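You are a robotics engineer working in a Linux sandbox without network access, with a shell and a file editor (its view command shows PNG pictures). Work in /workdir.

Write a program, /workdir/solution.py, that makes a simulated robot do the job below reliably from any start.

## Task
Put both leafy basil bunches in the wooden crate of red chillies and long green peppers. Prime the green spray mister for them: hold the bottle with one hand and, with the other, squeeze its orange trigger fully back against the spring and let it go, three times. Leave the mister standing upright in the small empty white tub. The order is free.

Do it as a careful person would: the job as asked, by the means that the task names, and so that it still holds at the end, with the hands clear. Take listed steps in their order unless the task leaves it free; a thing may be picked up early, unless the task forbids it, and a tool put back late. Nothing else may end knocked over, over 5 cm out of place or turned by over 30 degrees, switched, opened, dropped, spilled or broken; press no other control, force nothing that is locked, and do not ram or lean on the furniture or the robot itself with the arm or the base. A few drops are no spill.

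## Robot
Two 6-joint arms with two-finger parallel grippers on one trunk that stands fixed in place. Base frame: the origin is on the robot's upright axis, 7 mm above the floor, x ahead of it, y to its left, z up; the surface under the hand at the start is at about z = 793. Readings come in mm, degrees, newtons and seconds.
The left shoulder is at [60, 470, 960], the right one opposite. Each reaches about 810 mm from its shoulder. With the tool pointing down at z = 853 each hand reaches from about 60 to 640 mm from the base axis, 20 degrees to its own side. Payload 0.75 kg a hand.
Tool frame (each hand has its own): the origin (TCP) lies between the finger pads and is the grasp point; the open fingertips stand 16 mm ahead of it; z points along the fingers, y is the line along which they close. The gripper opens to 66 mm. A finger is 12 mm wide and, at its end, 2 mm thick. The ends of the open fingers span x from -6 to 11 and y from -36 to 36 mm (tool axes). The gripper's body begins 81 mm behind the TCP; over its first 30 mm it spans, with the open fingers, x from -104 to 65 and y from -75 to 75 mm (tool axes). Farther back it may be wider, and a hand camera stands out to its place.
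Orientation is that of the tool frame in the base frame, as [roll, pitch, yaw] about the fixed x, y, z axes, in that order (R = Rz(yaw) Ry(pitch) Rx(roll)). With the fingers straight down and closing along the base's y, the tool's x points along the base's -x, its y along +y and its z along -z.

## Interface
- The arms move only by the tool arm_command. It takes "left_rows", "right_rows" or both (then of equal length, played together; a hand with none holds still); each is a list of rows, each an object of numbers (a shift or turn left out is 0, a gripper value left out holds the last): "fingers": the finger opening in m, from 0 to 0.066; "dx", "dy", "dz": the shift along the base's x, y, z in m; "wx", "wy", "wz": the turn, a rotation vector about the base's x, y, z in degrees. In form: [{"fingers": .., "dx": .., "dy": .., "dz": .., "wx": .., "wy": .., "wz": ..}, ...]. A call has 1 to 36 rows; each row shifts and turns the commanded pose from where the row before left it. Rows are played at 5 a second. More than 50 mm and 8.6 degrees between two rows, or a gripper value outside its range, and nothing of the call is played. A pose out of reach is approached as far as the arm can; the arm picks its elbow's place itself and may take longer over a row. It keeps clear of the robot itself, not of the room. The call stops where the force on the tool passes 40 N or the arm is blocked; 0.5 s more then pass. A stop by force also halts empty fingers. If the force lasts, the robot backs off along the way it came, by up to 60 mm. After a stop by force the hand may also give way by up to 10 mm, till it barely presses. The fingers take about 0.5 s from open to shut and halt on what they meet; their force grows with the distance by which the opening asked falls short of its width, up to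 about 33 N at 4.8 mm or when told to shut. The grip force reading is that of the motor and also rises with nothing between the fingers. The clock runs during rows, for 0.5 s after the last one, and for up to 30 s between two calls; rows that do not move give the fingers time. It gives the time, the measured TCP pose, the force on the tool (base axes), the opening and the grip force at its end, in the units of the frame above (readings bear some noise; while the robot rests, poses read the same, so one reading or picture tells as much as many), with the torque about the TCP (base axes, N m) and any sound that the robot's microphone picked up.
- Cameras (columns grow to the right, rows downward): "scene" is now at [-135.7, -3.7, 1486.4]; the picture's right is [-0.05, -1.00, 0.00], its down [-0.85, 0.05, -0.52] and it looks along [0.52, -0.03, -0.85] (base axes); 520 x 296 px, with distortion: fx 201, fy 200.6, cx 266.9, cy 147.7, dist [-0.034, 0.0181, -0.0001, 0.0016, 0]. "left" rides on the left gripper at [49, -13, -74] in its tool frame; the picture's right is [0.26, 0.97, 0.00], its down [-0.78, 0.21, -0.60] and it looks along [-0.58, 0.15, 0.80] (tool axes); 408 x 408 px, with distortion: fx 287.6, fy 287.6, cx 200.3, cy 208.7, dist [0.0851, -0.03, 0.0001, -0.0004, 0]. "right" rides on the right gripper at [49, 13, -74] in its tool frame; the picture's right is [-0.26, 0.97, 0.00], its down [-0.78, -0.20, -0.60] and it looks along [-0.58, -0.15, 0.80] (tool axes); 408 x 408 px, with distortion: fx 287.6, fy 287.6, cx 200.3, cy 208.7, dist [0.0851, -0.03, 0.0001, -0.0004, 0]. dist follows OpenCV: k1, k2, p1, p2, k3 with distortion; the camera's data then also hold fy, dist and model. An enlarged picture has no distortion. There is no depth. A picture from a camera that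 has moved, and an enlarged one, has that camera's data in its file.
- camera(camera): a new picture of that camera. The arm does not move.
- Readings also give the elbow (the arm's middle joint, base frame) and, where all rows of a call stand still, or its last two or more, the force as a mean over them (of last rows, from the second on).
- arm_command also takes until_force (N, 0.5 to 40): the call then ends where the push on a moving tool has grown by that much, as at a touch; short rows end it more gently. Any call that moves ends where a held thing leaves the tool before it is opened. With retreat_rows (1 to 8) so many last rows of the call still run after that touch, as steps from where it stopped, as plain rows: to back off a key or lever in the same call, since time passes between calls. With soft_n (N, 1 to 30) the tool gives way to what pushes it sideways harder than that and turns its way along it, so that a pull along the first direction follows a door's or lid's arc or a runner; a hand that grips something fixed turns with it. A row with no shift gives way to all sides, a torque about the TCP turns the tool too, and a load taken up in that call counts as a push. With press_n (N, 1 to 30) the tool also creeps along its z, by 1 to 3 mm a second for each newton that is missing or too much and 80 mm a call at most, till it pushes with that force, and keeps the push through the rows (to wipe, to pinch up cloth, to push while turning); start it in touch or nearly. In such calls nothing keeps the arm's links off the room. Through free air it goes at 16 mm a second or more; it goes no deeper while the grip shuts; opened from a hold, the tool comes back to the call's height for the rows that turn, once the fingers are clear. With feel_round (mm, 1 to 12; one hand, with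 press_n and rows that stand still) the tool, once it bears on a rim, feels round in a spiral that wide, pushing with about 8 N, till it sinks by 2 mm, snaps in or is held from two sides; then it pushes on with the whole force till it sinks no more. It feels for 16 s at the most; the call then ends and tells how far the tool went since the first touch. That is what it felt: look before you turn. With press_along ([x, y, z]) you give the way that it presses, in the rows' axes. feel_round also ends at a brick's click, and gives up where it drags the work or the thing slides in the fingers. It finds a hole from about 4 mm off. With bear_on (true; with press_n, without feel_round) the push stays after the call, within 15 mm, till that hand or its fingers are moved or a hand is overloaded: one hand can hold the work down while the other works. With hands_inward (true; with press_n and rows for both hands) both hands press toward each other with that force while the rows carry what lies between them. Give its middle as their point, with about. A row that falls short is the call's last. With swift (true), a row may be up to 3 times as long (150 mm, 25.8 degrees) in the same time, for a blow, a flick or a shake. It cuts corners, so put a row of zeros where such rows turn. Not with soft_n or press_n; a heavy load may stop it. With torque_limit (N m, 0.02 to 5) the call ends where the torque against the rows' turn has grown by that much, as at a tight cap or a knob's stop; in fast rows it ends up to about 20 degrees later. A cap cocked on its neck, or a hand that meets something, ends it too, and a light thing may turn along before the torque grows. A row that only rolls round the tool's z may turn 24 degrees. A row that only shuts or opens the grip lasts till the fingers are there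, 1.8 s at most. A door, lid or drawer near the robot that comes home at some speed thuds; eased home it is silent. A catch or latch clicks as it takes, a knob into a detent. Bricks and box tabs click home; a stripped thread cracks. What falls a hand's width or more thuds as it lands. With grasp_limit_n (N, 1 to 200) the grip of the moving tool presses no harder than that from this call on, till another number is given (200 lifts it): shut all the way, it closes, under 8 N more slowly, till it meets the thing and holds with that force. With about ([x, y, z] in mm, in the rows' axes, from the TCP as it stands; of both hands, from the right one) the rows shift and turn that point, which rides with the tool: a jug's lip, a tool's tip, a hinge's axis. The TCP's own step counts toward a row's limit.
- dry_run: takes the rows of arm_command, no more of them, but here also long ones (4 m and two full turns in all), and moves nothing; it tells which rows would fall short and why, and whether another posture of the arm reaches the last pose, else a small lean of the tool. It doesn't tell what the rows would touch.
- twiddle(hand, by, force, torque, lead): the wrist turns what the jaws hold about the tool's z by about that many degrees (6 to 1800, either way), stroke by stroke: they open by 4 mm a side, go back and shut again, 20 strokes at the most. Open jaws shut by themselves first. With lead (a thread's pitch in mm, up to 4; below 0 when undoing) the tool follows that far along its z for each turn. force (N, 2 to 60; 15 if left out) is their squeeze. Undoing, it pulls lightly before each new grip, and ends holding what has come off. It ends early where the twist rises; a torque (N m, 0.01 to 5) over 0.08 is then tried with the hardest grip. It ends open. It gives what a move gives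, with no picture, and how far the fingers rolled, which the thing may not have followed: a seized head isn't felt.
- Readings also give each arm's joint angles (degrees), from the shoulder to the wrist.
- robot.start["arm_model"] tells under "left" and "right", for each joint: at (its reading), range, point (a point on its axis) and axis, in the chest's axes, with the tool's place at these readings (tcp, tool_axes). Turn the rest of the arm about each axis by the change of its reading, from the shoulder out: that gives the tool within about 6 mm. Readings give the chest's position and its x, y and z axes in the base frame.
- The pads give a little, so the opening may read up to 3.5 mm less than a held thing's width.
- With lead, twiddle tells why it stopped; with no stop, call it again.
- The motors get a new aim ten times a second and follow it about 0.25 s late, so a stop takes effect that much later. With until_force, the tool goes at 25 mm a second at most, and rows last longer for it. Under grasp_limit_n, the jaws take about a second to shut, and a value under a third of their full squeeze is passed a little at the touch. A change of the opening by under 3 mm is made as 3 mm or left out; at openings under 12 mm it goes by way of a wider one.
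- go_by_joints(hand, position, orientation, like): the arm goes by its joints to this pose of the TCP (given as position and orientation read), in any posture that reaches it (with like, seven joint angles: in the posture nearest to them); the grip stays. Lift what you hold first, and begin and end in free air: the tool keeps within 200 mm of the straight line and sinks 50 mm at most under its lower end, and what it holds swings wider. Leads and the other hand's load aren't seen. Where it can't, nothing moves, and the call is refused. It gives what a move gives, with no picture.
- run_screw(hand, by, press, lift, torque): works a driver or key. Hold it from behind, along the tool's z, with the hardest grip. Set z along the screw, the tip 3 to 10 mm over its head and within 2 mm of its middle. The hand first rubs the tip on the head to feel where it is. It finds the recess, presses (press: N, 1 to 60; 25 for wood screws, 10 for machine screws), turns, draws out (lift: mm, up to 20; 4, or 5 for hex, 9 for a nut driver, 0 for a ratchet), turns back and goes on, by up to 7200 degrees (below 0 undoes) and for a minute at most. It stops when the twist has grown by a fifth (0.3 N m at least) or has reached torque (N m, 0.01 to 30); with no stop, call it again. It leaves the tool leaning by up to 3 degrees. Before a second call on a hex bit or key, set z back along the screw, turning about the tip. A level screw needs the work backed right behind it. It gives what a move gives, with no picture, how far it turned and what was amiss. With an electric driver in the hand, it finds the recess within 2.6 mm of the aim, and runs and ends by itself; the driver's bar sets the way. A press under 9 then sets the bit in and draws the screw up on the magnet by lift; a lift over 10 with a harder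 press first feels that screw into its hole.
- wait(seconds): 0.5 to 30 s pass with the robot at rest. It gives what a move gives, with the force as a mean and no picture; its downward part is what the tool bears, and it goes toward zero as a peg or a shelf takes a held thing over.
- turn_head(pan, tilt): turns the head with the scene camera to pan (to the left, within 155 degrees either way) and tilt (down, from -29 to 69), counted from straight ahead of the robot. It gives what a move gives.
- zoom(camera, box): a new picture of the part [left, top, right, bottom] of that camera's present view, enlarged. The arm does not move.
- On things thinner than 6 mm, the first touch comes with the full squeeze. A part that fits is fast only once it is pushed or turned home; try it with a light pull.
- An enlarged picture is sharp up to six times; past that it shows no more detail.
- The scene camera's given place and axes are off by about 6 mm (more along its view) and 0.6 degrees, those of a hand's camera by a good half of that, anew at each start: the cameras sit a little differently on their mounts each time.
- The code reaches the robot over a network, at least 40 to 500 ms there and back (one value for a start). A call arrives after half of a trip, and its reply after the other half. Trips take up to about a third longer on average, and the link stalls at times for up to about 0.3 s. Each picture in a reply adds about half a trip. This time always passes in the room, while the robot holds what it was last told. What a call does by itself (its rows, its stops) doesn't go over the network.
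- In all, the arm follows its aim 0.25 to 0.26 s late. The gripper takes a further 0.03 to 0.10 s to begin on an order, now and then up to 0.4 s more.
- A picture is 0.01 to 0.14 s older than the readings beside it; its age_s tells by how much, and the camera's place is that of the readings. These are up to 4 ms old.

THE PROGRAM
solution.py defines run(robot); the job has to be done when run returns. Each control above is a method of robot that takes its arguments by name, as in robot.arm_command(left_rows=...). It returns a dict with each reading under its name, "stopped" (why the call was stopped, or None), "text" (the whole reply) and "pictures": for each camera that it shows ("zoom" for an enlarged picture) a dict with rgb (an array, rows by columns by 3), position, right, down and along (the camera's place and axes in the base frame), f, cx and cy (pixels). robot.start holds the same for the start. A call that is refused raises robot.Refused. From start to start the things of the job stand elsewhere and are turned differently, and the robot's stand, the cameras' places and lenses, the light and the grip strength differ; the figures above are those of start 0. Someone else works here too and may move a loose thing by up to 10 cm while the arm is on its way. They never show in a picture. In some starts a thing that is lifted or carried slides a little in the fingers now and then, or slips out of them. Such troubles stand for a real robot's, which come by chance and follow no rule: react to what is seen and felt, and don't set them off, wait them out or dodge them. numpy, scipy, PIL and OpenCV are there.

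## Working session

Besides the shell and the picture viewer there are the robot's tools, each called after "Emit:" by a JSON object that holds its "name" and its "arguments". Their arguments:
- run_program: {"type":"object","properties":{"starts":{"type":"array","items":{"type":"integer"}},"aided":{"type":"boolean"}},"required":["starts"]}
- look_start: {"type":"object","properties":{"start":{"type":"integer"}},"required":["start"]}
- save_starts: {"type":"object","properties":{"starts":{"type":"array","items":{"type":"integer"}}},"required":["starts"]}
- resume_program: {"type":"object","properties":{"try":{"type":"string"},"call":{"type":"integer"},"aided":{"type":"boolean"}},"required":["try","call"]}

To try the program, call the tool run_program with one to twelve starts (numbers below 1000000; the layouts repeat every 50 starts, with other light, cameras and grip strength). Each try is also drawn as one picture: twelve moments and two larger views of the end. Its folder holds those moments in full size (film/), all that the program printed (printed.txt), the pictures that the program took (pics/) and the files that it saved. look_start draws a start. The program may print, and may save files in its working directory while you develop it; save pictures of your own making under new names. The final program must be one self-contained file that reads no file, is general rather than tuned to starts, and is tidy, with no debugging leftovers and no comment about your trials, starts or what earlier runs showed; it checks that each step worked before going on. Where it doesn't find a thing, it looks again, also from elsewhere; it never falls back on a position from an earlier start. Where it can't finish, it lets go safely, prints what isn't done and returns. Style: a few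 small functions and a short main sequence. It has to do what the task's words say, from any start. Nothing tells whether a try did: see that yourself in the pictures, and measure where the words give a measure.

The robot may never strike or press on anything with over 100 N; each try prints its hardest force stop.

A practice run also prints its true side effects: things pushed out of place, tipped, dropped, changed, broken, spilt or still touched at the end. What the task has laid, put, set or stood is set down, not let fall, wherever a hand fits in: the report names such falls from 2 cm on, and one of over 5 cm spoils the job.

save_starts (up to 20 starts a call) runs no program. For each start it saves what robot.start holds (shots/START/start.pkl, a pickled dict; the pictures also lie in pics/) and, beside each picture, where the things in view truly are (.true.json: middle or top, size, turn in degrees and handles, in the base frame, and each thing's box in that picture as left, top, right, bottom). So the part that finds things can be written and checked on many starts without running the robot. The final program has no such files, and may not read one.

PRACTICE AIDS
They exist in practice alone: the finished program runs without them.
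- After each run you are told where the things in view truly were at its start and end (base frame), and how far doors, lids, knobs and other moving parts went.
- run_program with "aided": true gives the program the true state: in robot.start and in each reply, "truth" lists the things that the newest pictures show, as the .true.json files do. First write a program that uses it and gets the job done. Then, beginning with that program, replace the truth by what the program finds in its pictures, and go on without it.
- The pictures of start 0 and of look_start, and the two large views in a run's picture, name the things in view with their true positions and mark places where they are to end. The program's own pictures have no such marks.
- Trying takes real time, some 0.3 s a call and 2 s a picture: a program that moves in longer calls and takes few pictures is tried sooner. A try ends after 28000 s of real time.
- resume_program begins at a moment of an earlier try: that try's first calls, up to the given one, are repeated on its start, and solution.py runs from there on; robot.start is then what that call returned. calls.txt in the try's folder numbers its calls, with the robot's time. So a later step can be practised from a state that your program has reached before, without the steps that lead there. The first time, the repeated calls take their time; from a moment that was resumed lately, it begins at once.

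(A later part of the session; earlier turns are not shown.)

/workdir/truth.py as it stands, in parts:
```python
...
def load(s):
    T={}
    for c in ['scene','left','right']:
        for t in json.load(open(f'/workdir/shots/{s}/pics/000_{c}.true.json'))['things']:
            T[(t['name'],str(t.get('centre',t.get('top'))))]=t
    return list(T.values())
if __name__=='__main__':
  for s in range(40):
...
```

Emit:
{"name": "run_program", "arguments": {"starts": [6], "aided": true}}

```text
start 6: the program ran to its end; ended at 9 s after 9 calls; force stops 0; side effects: none; picture: runs/004_start6/film.png
truly, at the start (base frame, mm): basil bunch middle [305.0, -95.0, 844.0], turned -2.0 degrees; chilli crate middle [367.0, 152.0, 848.0], turned -92.0 degrees; basil bunch middle [310.0, -225.0, 836.0], turned -169.0 degrees; water mister middle [327.0, -395.0, 920.0], turned -94.0 degrees; water mister trigger middle [329.0, -364.0, 988.0], turned to -0.0 degrees (shut 0.0, open 20.0); small serving tub top [440.0, -252.0, 810.0], turned -92.0 degrees; orange tomato middle [547.0, 309.0, 917.0], turned -81.0 degrees; long green pepper middle [389.0, 303.0, 820.0], turned -18.0 degrees; yellow plum tomato middle [643.0, 415.0, 937.0], turned 21.0 degrees; long green pepper middle [372.0, 281.0, 844.0], turned -4.0 degrees; yellow plum tomato middle [639.0, 344.0, 936.0], turned -35.0 degrees; yellow plum tomato middle [647.0, 411.0, 894.0], turned 0.0 degrees; yellow plum tomato middle [635.0, 370.0, 892.0], turned 71.0 degrees; yellow plum tomato middle [657.0, 380.0, 917.0], turned 150.0 degrees; yellow plum tomato middle [674.0, 388.0, 957.0], turned 88.0 degrees; long green pepper middle [282.0, 241.0, 866.0], turned -101.0 degrees
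truly, at the end (base frame, mm): basil bunch middle [305.0, -95.0, 844.0], turned -2.0 degrees; chilli crate middle [367.0, 152.0, 848.0], turned -92.0 degrees; basil bunch middle [310.0, -225.0, 836.0], turned -169.0 degrees; water mister middle [327.0, -395.0, 920.0], turned -94.0 degrees; water mister trigger middle [329.0, -364.0, 988.0], turned to -0.0 degrees (shut 0.0, open 20.0); small serving tub top [440.0, -252.0, 810.0], turned -92.0 degrees; long green pepper middle [282.0, 241.0, 866.0], turned -101.0 degrees; long green pepper middle [372.0, 281.0, 844.0], turned -4.0 degrees; long green pepper middle [290.0, 217.0, 876.0], turned -111.0 degrees; orange tomato middle [547.0, 309.0, 917.0], turned -81.0 degrees; long green pepper middle [343.0, 292.0, 820.0], turned -12.0 degrees; long green pepper middle [389.0, 303.0, 820.0], turned -18.0 degrees; long green pepper middle [337.0, 211.0, 882.0], turned 92.0 degrees; long green pepper middle [313.0, 213.0, 867.0], turned -101.0 degrees; long green pepper middle [308.0, 223.0, 851.0], turned -109.0 degrees; long green pepper middle [380.0, 245.0, 838.0], turned 26.0 degrees
truly, parts that move: water mister trigger turns from 0 (shut) to 20 (open) degrees: -0 at the start, -0 to -0 on the way, -0 at the end
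8.5, 0.0, 92.6, 0.1, 107.4, -0.1]
left_elbow: [21.1, 470.2, 1263.1]
right_position: [299.3, -520.2, 1153.3]
right_orientation: [179.8, -0.1, -180.0]
right_ft_force: [-0.9, 2.0, 3.7]
right_ft_torque: [-0.03, 0.35, -0.1]
right_grip_width: 66.1
right_finger_force: 0.0
right_joint angles: [-12.0, -18.9, 0.0, 91.5, 0.2, 107.6, -12.0]
right_elbow: [20.0, -460.9, 1262.9]
chest position: [-0.1, 0.1, 960.1]
chest axes: [[1.0, 0.0, 0.0], [0.0, 1.0, 0.0], [0.0, 0.0, 1.0]]
head pan, tilt: [0.0, 52.1]
4.20 times; it has an f, cx and cy of its own {'position': array([-1.2840e+02,  1.0000e-01,  1.4948e+03]), 'right': array([ 4.e-04, -1.e+00,  0.e+00]), 'down': array([-7.886e-01, -3.000e-04, -6.149e-01]), 'along': array([ 6.149e-01,  2.000e-04, -7.886e-01]), 'f': 841.7, 'cx': 158.4, 'cy': 87.0, 'age_s': 0.024, 'rgb': (295, 520, 3)}
2.24 times; it has an f, cx and cy of its own {'position': array([-1.2840e+02,  1.0000e-01,  1.4948e+03]), 'right': array([ 4.e-04, -1.e+00,  0.e+00]), 'down': array([-7.886e-01, -3.000e-04, -6.149e-01]), 'along': array([ 6.149e-01,  2.000e-04, -7.886e-01]), 'f': 449.1, 'cx': 346.2, 'cy': 144.6, 'age_s': 0.046, 'rgb': (295, 520, 3)}
4.18 times; it has an f, cx and cy of its own {'position': array([-1.2840e+02,  1.0000e-01,  1.4948e+03]), 'right': array([ 4.e-04, -1.e+00,  0.e+00]), 'down': array([-7.886e-01, -3.000e-04, -6.149e-01]), 'along': array([ 6.149e-01,  2.000e-04, -7.886e-01]), 'f': 838.7, 'cx': 20.0, 'cy': 87.0, 'age_s': 0.024, 'rgb': (295, 520, 3)}
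4.17 times; it has an f, cx and cy of its own {'position': array([-1.2840e+02,  1.0000e-01,  1.4948e+03]), 'right': array([ 4.e-04, -1.e+00,  0.e+00]), 'down': array([-7.886e-01, -3.000e-04, -6.149e-01]), 'along': array([ 6.149e-01,  2.000e-04, -7.886e-01]), 'f': 835.8, 'cx': -189.7, 'cy': 154.7, 'age_s': 0.033, 'rgb': (295, 520, 3)}
4.19 times; it has an f, cx and cy of its own {'position': array([-1.2840e+02,  1.0000e-01,  1.4948e+03]), 'right': array([ 4.e-04, -1.e+00,  0.e+00]), 'down': array([-7.886e-01, -3.000e-04, -6.149e-01]), 'along': array([ 6.149e-01,  2.000e-04, -7.886e-01]), 'f': 839.7, 'cx': 24.0, 'cy': 175.7, 'age_s': 0.045, 'rgb': (295, 520, 3)}
1.83 times; it has an f, cx and cy of its own {'position': array([-1.2840e+02,  1.0000e-01,  1.4948e+03]), 'right': array([ 4.e-04, -1.e+00,  0.e+00]), 'down': array([-7.886e-01, -3.000e-04, -6.149e-01]), 'along': array([ 6.149e-01,  2.000e-04, -7.886e-01]), 'f': 367.0, 'cx': 255.2, 'cy': 161.8, 'age_s': 0.02, 'rgb': (295, 520, 3)}
```

```bash
cd /workdir; ls -R runs/004_start6; head -30 runs/004_start6/printed.txt | cut -c1-600; cat runs/004_start6/calls.txt | cut -c1-200; cat > mont.py <<'E'
import sys,cv2,numpy as np
def mont(files,cols=3,out='/workdir/view/m.png',scale=1.0,label=True):
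    ims=[cv2.imread(f) if isinstance(f,str) else f for f in files]
    if scale!=1: ims=[cv2.resize(i,None,fx=scale,fy=scale,interpolation=cv2.INTER_CUBIC if scale>1 else cv2.INTER_AREA) for i in ims]
    h=max(i.shape[0] for i in ims); w=max(i.shape[1] for i in ims)
    rows=(len(ims)+cols-1)//cols
    M=np.zeros((rows*h,min(cols,len(ims))*w,3),np.uint8)
    for k,i in enumerate(ims):
        r,c=divmod(k,cols); M[r*h:r*h+i.shape[0],c*w:c*w+i.shape[1]]=i
        if label and isinstance(files[k],str): cv2.putText(M,files[k].split('/')[-1][:-4],(c*w+3,r*h+12),0,0.42,(0,255,255),1)
    cv2.imwrite(out,M)
if __name__=='__main__':
    mont(sys.argv[3:],int(sys.argv[1]),scale=float(sys.argv[2]))
E
python3 mont.py 3 1 runs/004_start6/pics/*zoom*.png
```

```text
runs/004_start6:
calls.txt
film
film.png
pics
printed.txt
solution.py

runs/004_start6/film:
00_0s.png
01_0s.png
02_0s.png
03_5s.png
04_5s.png
05_5s.png
06_5s.png
07_5s.png
08_5s.png
09_9s.png
10_9s.png
11_9s.png

runs/004_start6/pics:
000_left.json
000_left.png
000_right.json
000_right.png
000_scene.json
000_scene.png
003_scene.json
003_scene.png
004_zoom.json
004_zoom.png
005_zoom.json
005_zoom.png
006_zoom.json
006_zoom.png
007_zoom.json
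007_zoom.png
008_zoom.json
008_zoom.png
009_zoom.json
009_zoom.png
['Refused', 'start']
<class 'list'>
time_s: 3.2
left_position: [304.9, 470.0, 1145.6]
left_orientation: [-179.9, -1.5, 180.0]
left_ft_force: [1.8, -0.9, -6.9]
left_ft_torque: [0.07, -0.39, 0.05]
left_grip_width: 66.1
left_finger_force: 0.0
left_joint angles: [-0.1, -18.5, 0.0, 92.7, 0.1, 107.3, -0.1]
left_elbow: [21.1, 470.2, 1263.1]
right_position: [299.5, -519.6, 1153.6]
right_orientation: [179.8, 0.0, -179.9]
right_ft_force: [-0.7, 1.9, 5.7]
right_ft_torque: [-0.03, 0.35, -0.11]
right_grip_width: 66.1
right_finger_force: 0.0
right_joint angles: [-11.9, -19.0, 0.0, 91.5, 0.2, 107.6, -12.0]
right_elbow: [19.9, -462.0, 1263.0]
left joints allow a turn about the tool's z of: [170.0, -170.0]
right joints allow a turn about the tool's z of: [180.0, -160.0]
chest position: [-0.1, 0.1, 960.1]
chest axes: [[1.0, 0.0, 0.0], [0.0, 1.0, 0.0], [0.0, 0.0, 1.0]]
head pan, tilt: [-1.8, 59.6]
dict_keys(['stopped', 'text', 'time_s', 'left_position', 'left_orientation', 'left_ft_force', 'left_ft_torque', 'left_grip_width', 'left_finger_force', 'left_joint angles', 'left_elbow', 'right_position', 'right_orientation', 'right_ft_force', 'right_ft_torque', 'right_grip_width', 'right_finger_force', 'right_joint angles', 'right_elbow', "left joints allow a turn about the tool's z of", "right joints allow a turn about the tool's z of", 'chest position', 'chest axes', 'head pan, tilt', 'truth', 'pictures']) dict_keys([])
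time_s: 4.7
left_position: [304.7, 470.0, 1145.9]
left_orientation: [-179.9, -1.5, 180.0]
left_ft_force: [2.9, -0.4, -8.0]
left_ft_torque: [0.05, -0.41, 0.03]
1 3.2 s arm_command
2 4.7 s turn_head
3 5.2 s camera
4 5.8 s zoom
5 6.4 s zoom
6 7.0 s zoom
7 7.7 s zoom
8 8.4 s zoom
9 9.0 s zoom
```

View /workdir/view/m.png

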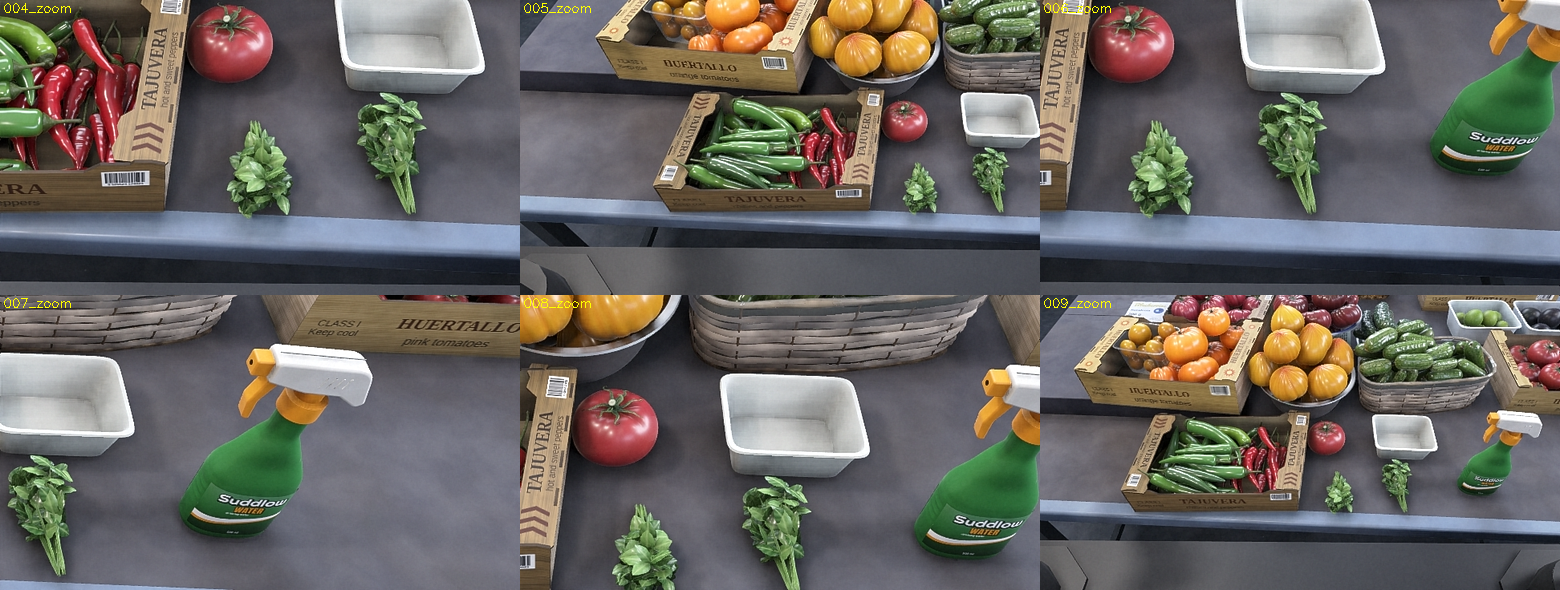

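View /workdir/runs/004_start6/film.png

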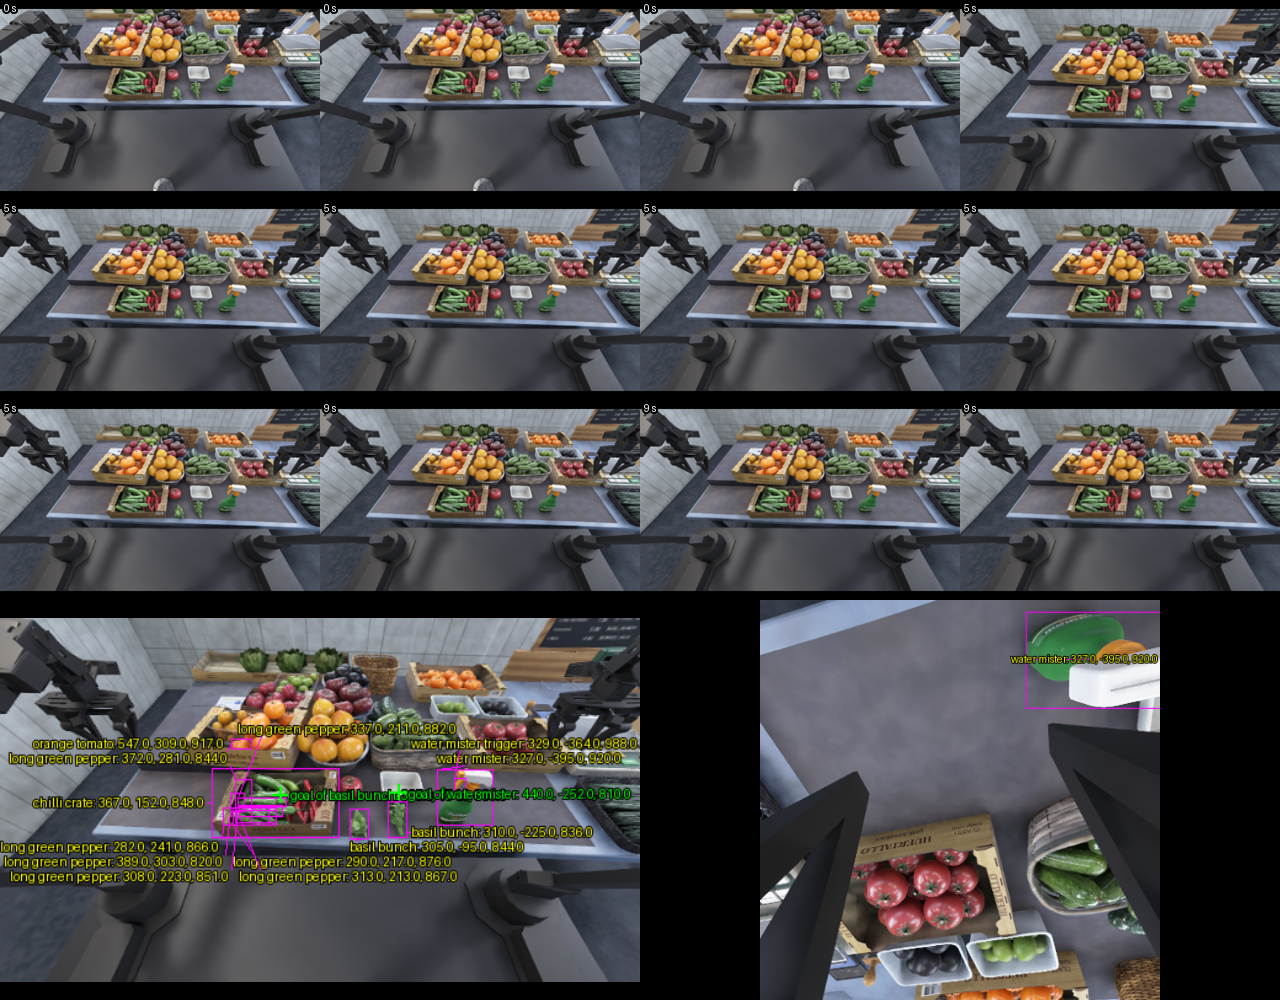

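```bash
cd /workdir; cat > lib0.py <<'E'
import numpy as np, pickle, json
from scipy.spatial.transform import Rotation as Rot
def proj(p,X):
    d=np.array(X)-p['position']; z=d@p['along']
    return p['cx']+p['f']*(d@p['right'])/z, p['cy']+p['f']*(d@p['down'])/z
def Rz(a): return Rot.from_euler('z',a,degrees=True).as_matrix()
def Ry(a): return Rot.from_euler('y',a,degrees=True).as_matrix()
def aim(az,tilt,roll=0):
    """tool z leans by tilt from straight down toward azimuth az; roll 0: camera under/behind"""
    return Rz(az)@Ry(180-tilt)@Rz(roll)
class Bot:
    def __init__(s,robot):
        s.robot=robot; s.r=robot.start; s.truth={}; s.note(s.r); s.log=[]
        s.cmd={h:s.pose(h) for h in('left','right')}
    def note(s,r):
        for t in r.get('truth',[]) or []:
            k=t['name']
            if k=='basil bunch': k+=str(int(t['size'][0]))
            if 'top' in t: k+=' top'
            s.truth[k]=t
        if 'left_position' in r: s.r=r
        return r
    def pose(s,h):
        return np.array(s.r[h+'_position']),Rot.from_euler('xyz',s.r[h+'_orientation'],degrees=True).as_matrix()
    def move(s,step=30,turn=7,fingers=None,show=True,**kw):
        T={h:kw.pop(h) for h in('left','right') if h in kw}
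        D={}
        n=1
        for h,(p,R) in T.items():
            p0,R0=s.cmd[h]
            if R is None: R=R0
            d=np.array(p,float)-p0; w=Rot.from_matrix(R@R0.T).as_rotvec(degrees=True)
            n=max(n,int(np.ceil(max(np.linalg.norm(d)/step,np.linalg.norm(w)/turn))))
            D[h]=(d,w); s.cmd[h]=(np.array(p,float),R)
        n=min(n,36)
        for h,(d,w) in D.items():
            row=dict(zip(('dx','dy','dz','wx','wy','wz'),map(float,[*(d/1000/n),*(w/n)])))
            if fingers is not None: row['fingers']=fingers/1000
            kw[h+'_rows']=[row]*n
        r=s.note(s.robot.arm_command(**kw))
        if show:
            for h in T: s.show(h)
        return r
    def show(s,h,tag=''):
        p,R=s.pose(h); r=s.r
        print(tag,'t',r['time_s'],h,p,'err',np.round(p-s.cmd[h][0],1),np.round(Rot.from_matrix(R@s.cmd[h][1].T).as_rotvec(degrees=True),1),'F',r[h+'_ft_force'],'g',r[h+'_grip_width'],r[h+'_finger_force'],'q',np.round(r[h+'_joint angles']).astype(int),r['stopped'] or '',[l for l in r['text'].split('\n') if 'sound' in l or 'heard' in l] or '')
    def grip(s,h,w,**kw):
        r=s.note(s.robot.arm_command(**{h+'_rows':[dict(fingers=w/1000)]},**kw)); s.show(h,'grip'); return r
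    def cam(s,c):
        r=s.note(s.robot.camera(camera=c)); p=r['pictures'][c]; s.log.append((c,p,dict(s.truth),{k:v for k,v in s.r.items() if k!='pictures'})); return p
    def zoom(s,c,box):
        r=s.note(s.robot.zoom(camera=c,box=[int(b) for b in box])); p=r['pictures']['zoom']; s.log.append((c+'z',p,dict(s.truth),{k:v for k,v in s.r.items() if k!='pictures'})); return p
    def zoom_at(s,X,k):
        u,v=proj(s.scene,X); return s.zoom('scene',[u-260/k,v-148/k,u+260/k,v+148/k])
    def head(s,pan=0,tilt=52):
        s.note(s.robot.turn_head(pan=pan,tilt=tilt)); s.scene=s.cam('scene')
    def save(s): pickle.dump(s.log,open('log.pkl','wb'))
E
cat lib0.py > solution.py; cat >> solution.py <<'E'
def run(robot):
    b=Bot(robot)
    m=b.truth['water mister']; c=np.array(m['centre']); yaw=m['yaw']; z0=m['foot_top_z'][0]
    b.move(left=([330,100,1100],None),right=([330,-520,1150],None))
    b.head(0,45)
    b.zoom_at([330,100,1200],2.5)
    b.move(left=([330,50,1100],aim(-90,60,0)))
    b.move(left=([330,-20,1100],aim(-90,90,0)))
    b.zoom_at([330,80,1100],3)
    b.move(left=([330,-20,1100],aim(-90,90,-90)))
    b.zoom_at([330,80,1100],3)
    b.move(left=([330,-20,1100],aim(-90,90,-135)))
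    b.zoom_at([330,80,1100],3)
    b.zoom_at([330,20,1100],6)
    b.move(left=([330,-20,1100],aim(-90,90,-180)))
    b.zoom_at([330,80,1100],3)
    sd=Rz(yaw)@[0,1,0]
    b.move(left=(np.r_[(c+sd*130)[:2],z0+230],aim(yaw-90,100,-180)))
    b.cam('left')
    b.move(left=(np.r_[(c+sd*70)[:2],z0+215],aim(yaw-90,90,-180)))
    b.cam('left')
    b.zoom_at(c,4)
    b.save()
E
```

```text
(no output)
```

Emit:
{"name": "run_program", "arguments": {"starts": [38], "aided": true}}

```text
start 38: the program ran to its end; ended at 27 s after 19 calls; force stops 0; side effects: none; picture: runs/005_start38/film.png
truly, at the start (base frame, mm): basil bunch middle [384.0, 111.0, 844.0], turned -4.0 degrees; chilli crate middle [453.0, 356.0, 849.0], turned -94.0 degrees; basil bunch middle [350.0, 8.0, 836.0], turned 2.0 degrees; water mister middle [404.0, -249.0, 920.0], turned 10.0 degrees; water mister trigger middle [374.0, -254.0, 988.0], turned to -0.0 degrees (shut 0.0, open 20.0); small serving tub top [493.0, -123.0, 811.0], turned -178.0 degrees; red chilli middle [369.0, 291.0, 820.0], turned 104.0 degrees; red chilli middle [427.0, 277.0, 819.0], turned 179.0 degrees; red chilli middle [450.0, 249.0, 836.0], turned -179.0 degrees; small serving tub middle [493.0, -123.0, 835.0], turned -178.0 degrees; pink beef tomato middle [519.0, 129.0, 844.0], turned -85.0 degrees; red chilli middle [452.0, 287.0, 836.0], turned -173.0 degrees; red chilli middle [485.0, 278.0, 822.0], turned 164.0 degrees; long green pepper middle [418.0, 376.0, 859.0], turned 81.0 degrees; red chilli middle [508.0, 264.0, 858.0], turned -155.0 degrees; red chilli middle [504.0, 249.0, 819.0], turned 167.0 degrees
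truly, at the end (base frame, mm): basil bunch middle [384.0, 111.0, 844.0], turned -4.0 degrees; chilli crate middle [453.0, 356.0, 849.0], turned -94.0 degrees; basil bunch middle [350.0, 8.0, 836.0], turned 2.0 degrees; water mister middle [404.0, -249.0, 920.0], turned 10.0 degrees; water mister trigger middle [374.0, -254.0, 988.0], turned to -0.0 degrees (shut 0.0, open 20.0); small serving tub middle [493.0, -123.0, 835.0], turned -178.0 degrees; pickling cucumber middle [663.0, -156.0, 937.0], turned -68.0 degrees; pickling cucumber middle [650.0, -78.0, 957.0], turned 90.0 degrees; pickling cucumber middle [656.0, -166.0, 909.0], turned -84.0 degrees; pickling cucumber middle [649.0, -79.0, 912.0], turned 118.0 degrees; pickling cucumber middle [643.0, -49.0, 908.0], turned 86.0 degrees; pickling cucumber middle [690.0, -147.0, 947.0], turned 111.0 degrees; pickling cucumber middle [680.0, -241.0, 904.0], turned -89.0 degrees; pickling cucumber middle [683.0, -123.0, 905.0], turned -79.0 degrees; pickling cucumber middle [694.0, -65.0, 961.0], turned 109.0 degrees; pickling cucumber middle [653.0, -19.0, 900.0], turned 134.0 degrees
truly, parts that move: water mister trigger turns from 0 (shut) to 20 (open) degrees: -0 at the start, -0 to -0 on the way, -0 at the end
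 t 3.5 left [ 329.   100.3 1101. ] err [-1.   0.3  1. ] [-0.2  0.   0.1] F [-15.2, 20.3, -16.3] g 66.0 0.0 q [ 54  23   0  50   0 108  54]  
 t 3.5 right [ 326.8 -520.3 1153.2] err [-3.2 -0.3  3.2] [ 0.9 -0.  -0. ] F [-9.6, 2.2, -10.9] g 66.0 0.1 q [-11 -14   0  87   0 108 -11]  
 t 9.6 left [ 329.8   50.7 1106.5] err [-0.2  0.7  6.5] [-0.1  0.3 -0.5] F [-0.3, -2.3, 5.6] g 66.0 0.0 q [ 42   2   0  98  59  49 -76]  
 t 11.6 left [ 331.7  -18.6 1103.8] err [1.7 1.4 3.8] [ 0.3  0.1 -0.7] F [1.3, -1.2, 5.7] g 66.0 0.1 q [  46   14    0  102  114   50 -125]  
 t 15.5 left [ 331.8  -19.4 1101. ] err [1.8 0.6 1. ] [-0.4  0.2  0.5] F [4.5, -3.1, 2.4] g 66.0 0.2 q [ 47  14   0 104 117  49 -37]  
 t 18.2 left [ 331.6  -20.1 1096.5] err [ 1.6 -0.1 -3.5] [0.8 0.4 0.8] F [4.5, -4.2, 0.6] g 66.0 0.1 q [ 47  14   0 104 116  48   8]  
 t 21.3 left [ 331.2  -20.  1092.4] err [ 1.2  0.  -7.6] [1.9 0.6 0.8] F [2.7, -4.0, -0.2] g 66.0 0.1 q [ 47  14   0 104 115  48  54]  
 t 23.6 left [ 381.1 -115.4 1033.5] err [-0.3  5.6 -4.5] [2.  1.  0.7] F [-9.5, 16.3, 2.5] g 66.0 0.0 q [ 54  37   0  85 144  46  31]  
 t 25.5 left [ 392.7 -177.1 1018.1] err [ 0.9  3.  -4.9] [1.5 1.  1.1] F [-11.2, 21.3, 2.8] g 66.0 0.1 q [ 57  46   0  64 128  28  49]
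```

```bash
cd /workdir; ls runs/005_start38 runs/005_start38/pics | tr '\n' ' '; python3 mont.py 3 1 runs/005_start38/pics/*zoom*.png runs/005_start38/pics/01*left.png
```

```text
runs/005_start38: calls.txt film film.png log.pkl pics printed.txt solution.py  runs/005_start38/pics: 000_left.json 000_left.png 000_right.json 000_right.png 000_scene.json 000_scene.png 003_scene.json 003_scene.png 004_zoom.json 004_zoom.png 008_zoom.json 008_zoom.png 010_zoom.json 010_zoom.png 013_zoom.json 013_zoom.png 014_zoom.json 014_zoom.png 016_zoom.json 016_zoom.png 019_left.json 019_left.png 021_left.json 021_left.png 022_zoom.json 022_zoom.png 
```

View /workdir/view/m.png

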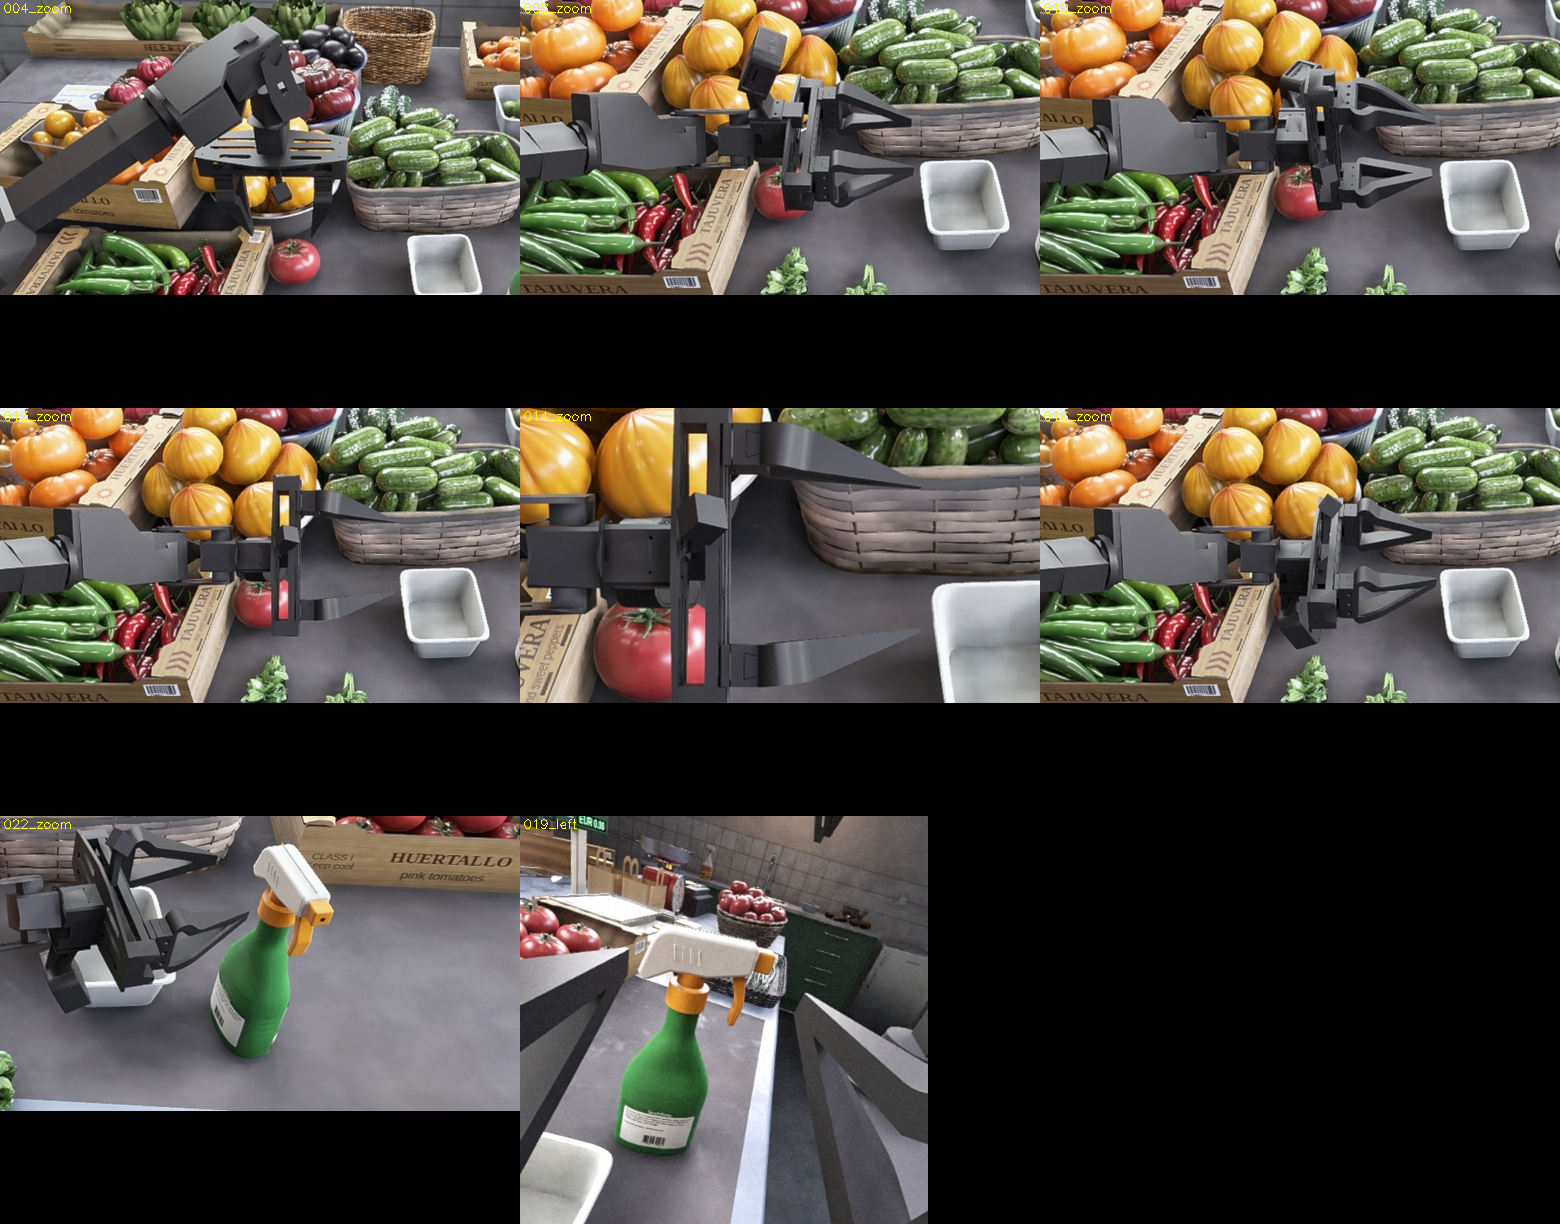

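```bash
cd /workdir; cat > cam.py <<'E'
import numpy as np,cv2
from scipy.spatial.transform import Rotation as Rot
def project(p,X):
    d=np.asarray(X,float)-p['position']; z=d@p['along']; x=d@p['right']/z; y=d@p['down']/z
    if 'dist' in p:
        k1,k2,p1,p2,k3=p['dist']; r=x*x+y*y; g=1+k1*r+k2*r*r
        x,y=x*g+2*p1*x*y+p2*(r+2*x*x),y*g+p1*(r+2*y*y)+2*p2*x*y
    return np.stack([p['cx']+p['f']*x,p['cy']+p.get('fy',p['f'])*y],-1)
def rect(p,O,U,V,ur,vr,k):
    u,v=np.meshgrid(np.arange(ur[0],ur[1],1/k),np.arange(vr[1],vr[0],-1/k))
    X=np.array(O)+u[...,None]*np.array(U)+v[...,None]*np.array(V)
    m=project(p,X).astype(np.float32)
    return cv2.remap(np.ascontiguousarray(p['rgb'][...,::-1]),m[...,0],m[...,1],cv2.INTER_CUBIC)
def grid(im,ur,vr,k,st=10):
    o=im.copy()
    for u in range(int(np.ceil(ur[0]/st)*st),ur[1],st):
        x=int((u-ur[0])*k); cv2.line(o,(x,0),(x,im.shape[0]),(255,255,0),1)
    for v in range(int(np.ceil(vr[0]/st)*st),vr[1],st):
        y=int((vr[1]-v)*k); cv2.line(o,(0,y),(im.shape[1],y),(255,255,0),1)
    im=cv2.addWeighted(im,.75,o,.25,0)
    for u in range(int(np.ceil(ur[0]/st/2)*st*2),ur[1],2*st): cv2.putText(im,str(u),(int((u-ur[0])*k),12),0,.4,(0,255,255))
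    for v in range(int(np.ceil(vr[0]/st/2)*st*2),vr[1],2*st): cv2.putText(im,str(v),(0,int((vr[1]-v)*k)),0,.4,(0,255,255))
    return im
def Rz(a): return Rot.from_euler('z',a,degrees=True).as_matrix()
E
python3 - <<'E'
import pickle
from cam import *
L=pickle.load(open('runs/005_start38/log.pkl','rb'))
ims=[]
for c,p,T,r in L[-3:]:
    m=T['water mister']; O=m['centre'][:2]+[m['foot_top_z'][0]]
    im=rect(p,O,Rz(m['yaw'])@[-1,0,0],[0,0,1],(-70,70),(-20,245),3.6)
    ims.append(grid(im,(-70,70),(-20,245),3.6))
cv2.imwrite('view/m.png',np.hstack(ims))
E
```

```text
(no output)
```

View /workdir/view/m.png

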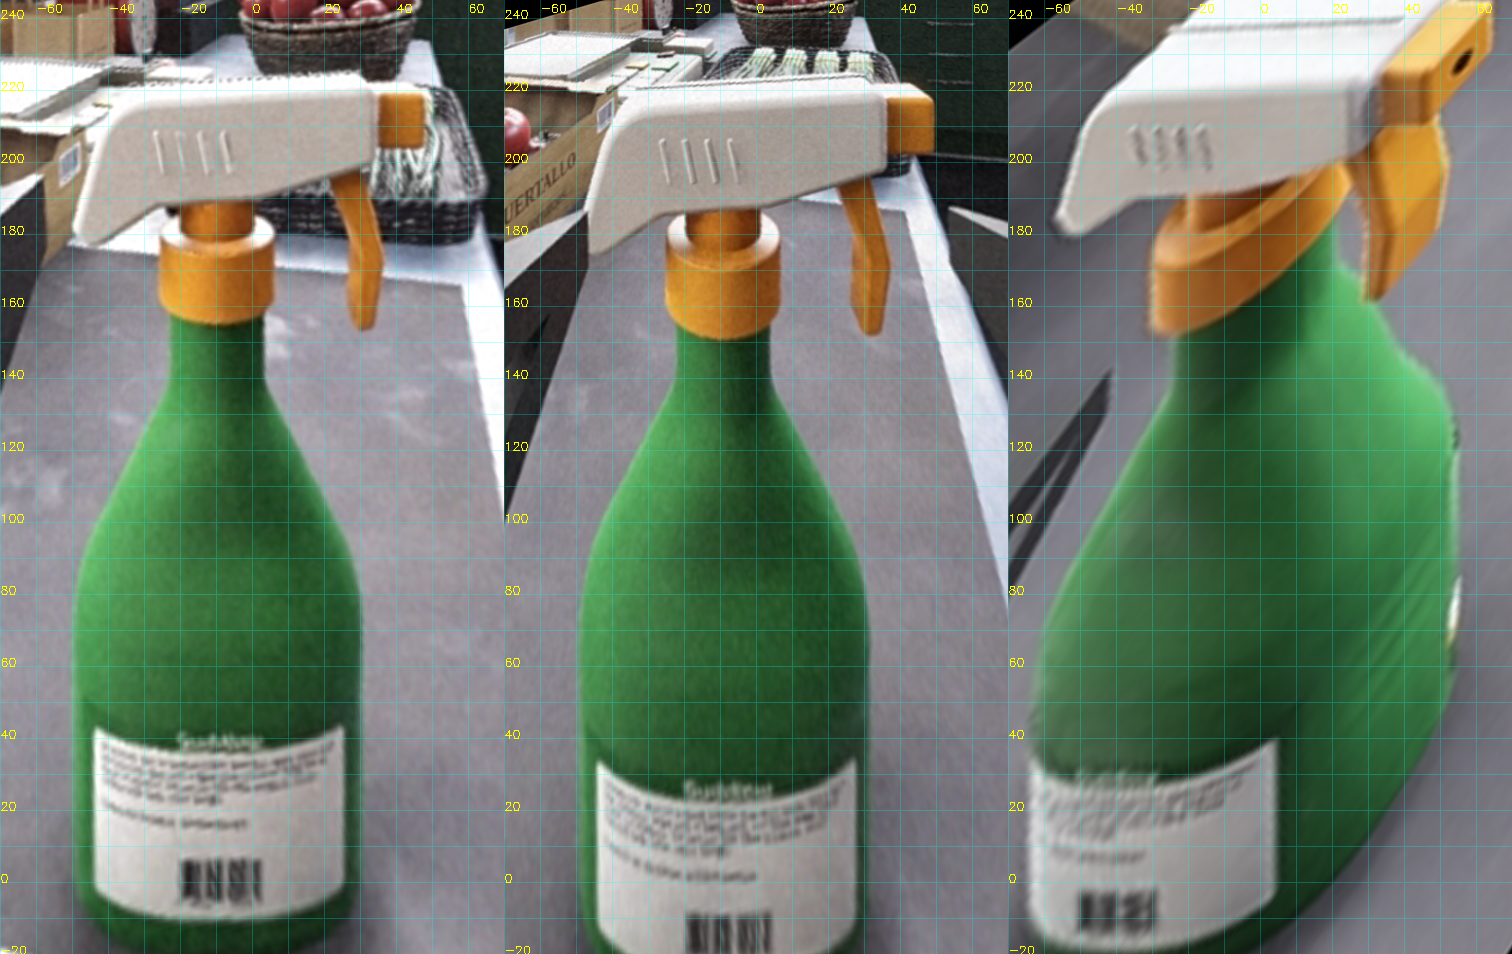

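```bash
cd /workdir; cat >> lib0.py <<'E'
    def settle(s,h,p,R=None,tol=2,n=3):
        p=np.array(p,float)
        for i in range(n):
            q,Q=s.pose(h); e=p-q
            if np.linalg.norm(e)<tol: break
            s.move(**{h:(s.cmd[h][0]+0.8*e,None)},show=False)
        print('   settled',h,np.round(s.pose(h)[0]-p,1),i)
    def go(s,h,p,R=None,tol=2,**kw):
        s.move(**{h:(p,R)},**kw); s.settle(h,p,R,tol)
    def rel(s,h,d,**kw):
        return s.move(**{h:(s.cmd[h][0]+np.array(d,float),None)},**kw)
SH={'left':np.array([60,470,960.]),'right':np.array([60,-470,960.])}
def wrap(a,m=360): return (a+m/2)%m-m/2
def radial(h,p): return np.degrees(np.arctan2(p[1]-SH[h][1],p[0]-SH[h][0]))
def lean(h,p,az):
    a=radial(h,p)
    for t in range(0,60):
        R=Rz(a)@Ry(-t)@Rz(-a)@aim(az,0)
        if np.linalg.norm(np.array(p)-200*R[:,2]-SH[h])<585: break
    return R,t
def up(p,z): return np.array([p[0],p[1],z],float)
def dirv(a): return Rz(a)[:,0]
E
cat lib0.py > solution.py; cat >> solution.py <<'E'
def tr(b,k): 
    t=b.truth[k]; print('  TRUE',k,{a:t[a] for a in t if a in('centre','yaw','tilt','now','foot_top_z')})
def run(robot):
    b=Bot(robot)
    b.move(left=([330,400,1150],None),right=([330,-480,1150],None))
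    b.head(0,50)
    z0=b.truth['water mister']['foot_top_z'][0]
    cr=b.truth['chilli crate']; cy=wrap(cr['yaw']+90,180)
    for i,k in enumerate(['basil bunch113','basil bunch112']):
        t=b.truth[k]; c=np.array(t['centre']); h='left'
        az=radial(h,c)+wrap(t['yaw']-radial(h,c),180)
        p=up(c,z0+190); b.move(left=(p,lean(h,p,az)[0])); b.cam(h)
        p=up(c,z0+110); b.go(h,p,lean(h,p,az)[0]); b.cam(h)
        p=up(c,z0+28); b.move(left=(b.cmd[h][0]-[0,0,82],lean(h,p,az)[0]),step=10); b.cam(h); tr(b,k)
        b.grip(h,0,grasp_limit_n=5); b.cam(h); b.zoom_at(c,5); tr(b,k)
        p=up(c,z0+170); b.move(left=(p,lean(h,p,az)[0]),step=20); b.cam(h); tr(b,k)
        g=np.array(cr['centre'])+Rz(cy)@[45-90*i,-85,0]
        b.go(h,up(g,z0+170),aim(cy-90,0)); b.cam(h); tr(b,k)
        b.rel(h,[0,0,-50],step=10)
        for j in range(4):
            b.rel(h,[0,0,-10],step=5); b.cam(h); tr(b,k)
        b.grip(h,66); b.cam(h); tr(b,k)
        b.rel(h,[0,0,120],step=15); b.cam(h); tr(b,k)
    b.move(left=([330,400,1150],aim(0,0)))
    b.zoom_at(cr['centre'],3)
    b.save()
E
```

```text
(no output)
```

Emit:
{"name": "run_program", "arguments": {"starts": [9], "aided": true}}

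```text
start 9: the program ran to its end; ended at 77 s after 66 calls; force stops 0; side effects: basil was dropped, not set down; basil bunch was let fall 2 cm into its place; basil bunch was let fall 11 cm into its place; picture: runs/006_start9/film.png
truly, at the start (base frame, mm): basil bunch middle [343.0, 81.0, 843.0], turned -3.0 degrees; chilli crate middle [408.0, 328.0, 848.0], turned -93.0 degrees; basil bunch middle [306.0, -38.0, 835.0], turned 172.0 degrees; water mister middle [342.0, -230.0, 919.0], turned -143.0 degrees; water mister trigger middle [367.0, -211.0, 987.0], turned to -0.0 degrees (shut 0.0, open 20.0); small serving tub top [505.0, -112.0, 810.0], turned 86.0 degrees; red chilli middle [325.0, 262.0, 820.0], turned 105.0 degrees; red chilli middle [406.0, 221.0, 835.0], turned -178.0 degrees; red chilli middle [383.0, 249.0, 819.0], turned 179.0 degrees; red chilli middle [390.0, 231.0, 822.0], turned -172.0 degrees; small serving tub middle [505.0, -112.0, 834.0], turned 86.0 degrees; red chilli middle [408.0, 259.0, 836.0], turned -172.0 degrees; yellow oxheart tomato middle [555.0, 191.0, 945.0], turned -81.0 degrees; pink beef tomato middle [477.0, 102.0, 843.0], turned -84.0 degrees; red chilli middle [450.0, 203.0, 820.0], turned 170.0 degrees; long green pepper middle [372.0, 348.0, 858.0], turned 82.0 degrees
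truly, at the end (base frame, mm): basil bunch middle [456.0, 226.0, 886.0], turned -95.0 degrees; chilli crate middle [408.0, 328.0, 848.0], turned -93.0 degrees; basil bunch middle [348.0, 145.0, 834.0], turned 139.0 degrees; water mister middle [342.0, -230.0, 919.0], turned -143.0 degrees; water mister trigger middle [367.0, -211.0, 987.0], turned to -0.0 degrees (shut 0.0, open 20.0); long green pepper middle [379.0, 385.0, 881.0], turned 92.0 degrees; long green pepper middle [332.0, 393.0, 874.0], turned -112.0 degrees; long green pepper middle [408.0, 356.0, 876.0], turned 93.0 degrees; long green pepper middle [355.0, 388.0, 866.0], turned -102.0 degrees; long green pepper middle [372.0, 346.0, 859.0], turned 82.0 degrees; long green pepper middle [396.0, 357.0, 861.0], turned 82.0 degrees; long green pepper middle [323.0, 418.0, 866.0], turned -102.0 degrees; long green pepper middle [418.0, 363.0, 860.0], turned -98.0 degrees; long green pepper middle [349.0, 399.0, 850.0], turned -109.0 degrees; long green pepper middle [312.0, 365.0, 833.0], turned 87.0 degrees; long green pepper middle [332.0, 360.0, 831.0], turned 83.0 degrees
truly, parts that move: water mister trigger turns from 0 (shut) to 20 (open) degrees: -0 at the start, -0 to -0 on the way, -0 at the end
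e': [306.0, -38.0, 835.0], 'yaw': 172.0, 'tilt': 0, 'foot_top_z': [807.0, 864.0]}
 t 53.2 left [305.1 -34.8 949.4] err [ -0.9   3.2 -27.6] [2.2 1.2 0.1] F [-0.7, 2.8, -8.4] g 51.2 4.0 q [64 43  0 45  0 88 56]  
  TRUE basil bunch112 {'centre': [305.0, -35.0, 950.0], 'yaw': 172.0, 'tilt': 4, 'foot_top_z': [918.0, 982.0]}
 t 57.0 left [341.  159.8 968.5] err [-17.6 -85.7  -8.5] [-0.9  2.4 25.9] F [5.7, -5.6, 3.8] g 27.2 0.0 q [ 47  14   0  90   3  77 -21] stopped in row 10 (left hand): the held thing left the tool; the commanded pose is now the measured one 
   settled left [ 0.3 -0.7  0.5] 2
  TRUE basil bunch112 {'centre': [348.0, 145.0, 834.0], 'yaw': 139.0, 'tilt': 75, 'foot_top_z': [791.0, 876.0]}
 t 62.3 left [357.  247.2 939.3] err [-17.2 -86.5  -0.7] [-1.7  2.1 26.1] F [2.7, -1.8, 7.2] g 0.0 18.8 q [ 35   6   0 106   3  68 -33]  
 t 63.4 left [356.7 247.7 928.5] err [-17.5 -86.   -1.5] [-1.7  2.1 25.9] F [1.2, -1.8, 7.0] g 0.0 19.0 q [ 35   7   0 107   3  66 -33]  
  TRUE basil bunch112 {'centre': [348.0, 145.0, 834.0], 'yaw': 139.0, 'tilt': 75, 'foot_top_z': [791.0, 876.0]}
 t 64.9 left [357.  247.4 920. ] err [-17.2 -86.3   0. ] [-1.7  2.1 26. ] F [2.5, -1.3, 5.6] g 0.0 18.5 q [ 35   8   0 108   3  65 -33]  
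  TRUE basil bunch112 {'centre': [348.0, 145.0, 834.0], 'yaw': 139.0, 'tilt': 75, 'foot_top_z': [791.0, 876.0]}
 t 66.4 left [357.3 247.4 909.4] err [-16.9 -86.3  -0.6] [-1.7  2.  25.9] F [2.2, -1.7, 7.6] g 0.0 18.3 q [ 35   9   0 108   3  63 -33]  
  TRUE basil bunch112 {'centre': [348.0, 145.0, 834.0], 'yaw': 139.0, 'tilt': 75, 'foot_top_z': [791.0, 876.0]}
 t 67.9 left [357.1 247.4 899.8] err [-17.1 -86.3  -0.2] [-1.7  2.1 25.8] F [2.2, -2.5, 5.9] g 0.0 18.8 q [ 35  10   0 110   3  61 -33]  
  TRUE basil bunch112 {'centre': [348.0, 145.0, 834.0], 'yaw': 139.0, 'tilt': 75, 'foot_top_z': [791.0, 876.0]}
grip t 69.6 left [356.4 247.5 897. ] err [-17.8 -86.2  -3. ] [-1.7  2.2 25.8] F [4.4, -4.3, 5.5] g 65.6 0.0 q [ 35  10   0 110   3  60 -33]  
  TRUE basil bunch112 {'centre': [348.0, 145.0, 834.0], 'yaw': 139.0, 'tilt': 75, 'foot_top_z': [791.0, 876.0]}
 t 72.3 left [ 356.2  247.1 1001.9] err [-18.  -86.6 -18.1] [-0.4  3.5 25.7] F [-1.1, -0.2, -8.9] g 65.6 0.0 q [ 35   4   0  96   3  82 -32]  
  TRUE basil bunch112 {'centre': [348.0, 145.0, 834.0], 'yaw': 139.0, 'tilt': 75, 'foot_top_z': [791.0, 876.0]}
 t 76.2 left [ 315.7  310.2 1136.8] err [-14.3 -89.8 -13.2] [-0.6 -0.4 25.2] F [-0.3, -1.0, -9.4] g 65.6 0.0 q [ 32 -10   0  86   0 103  57]
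```

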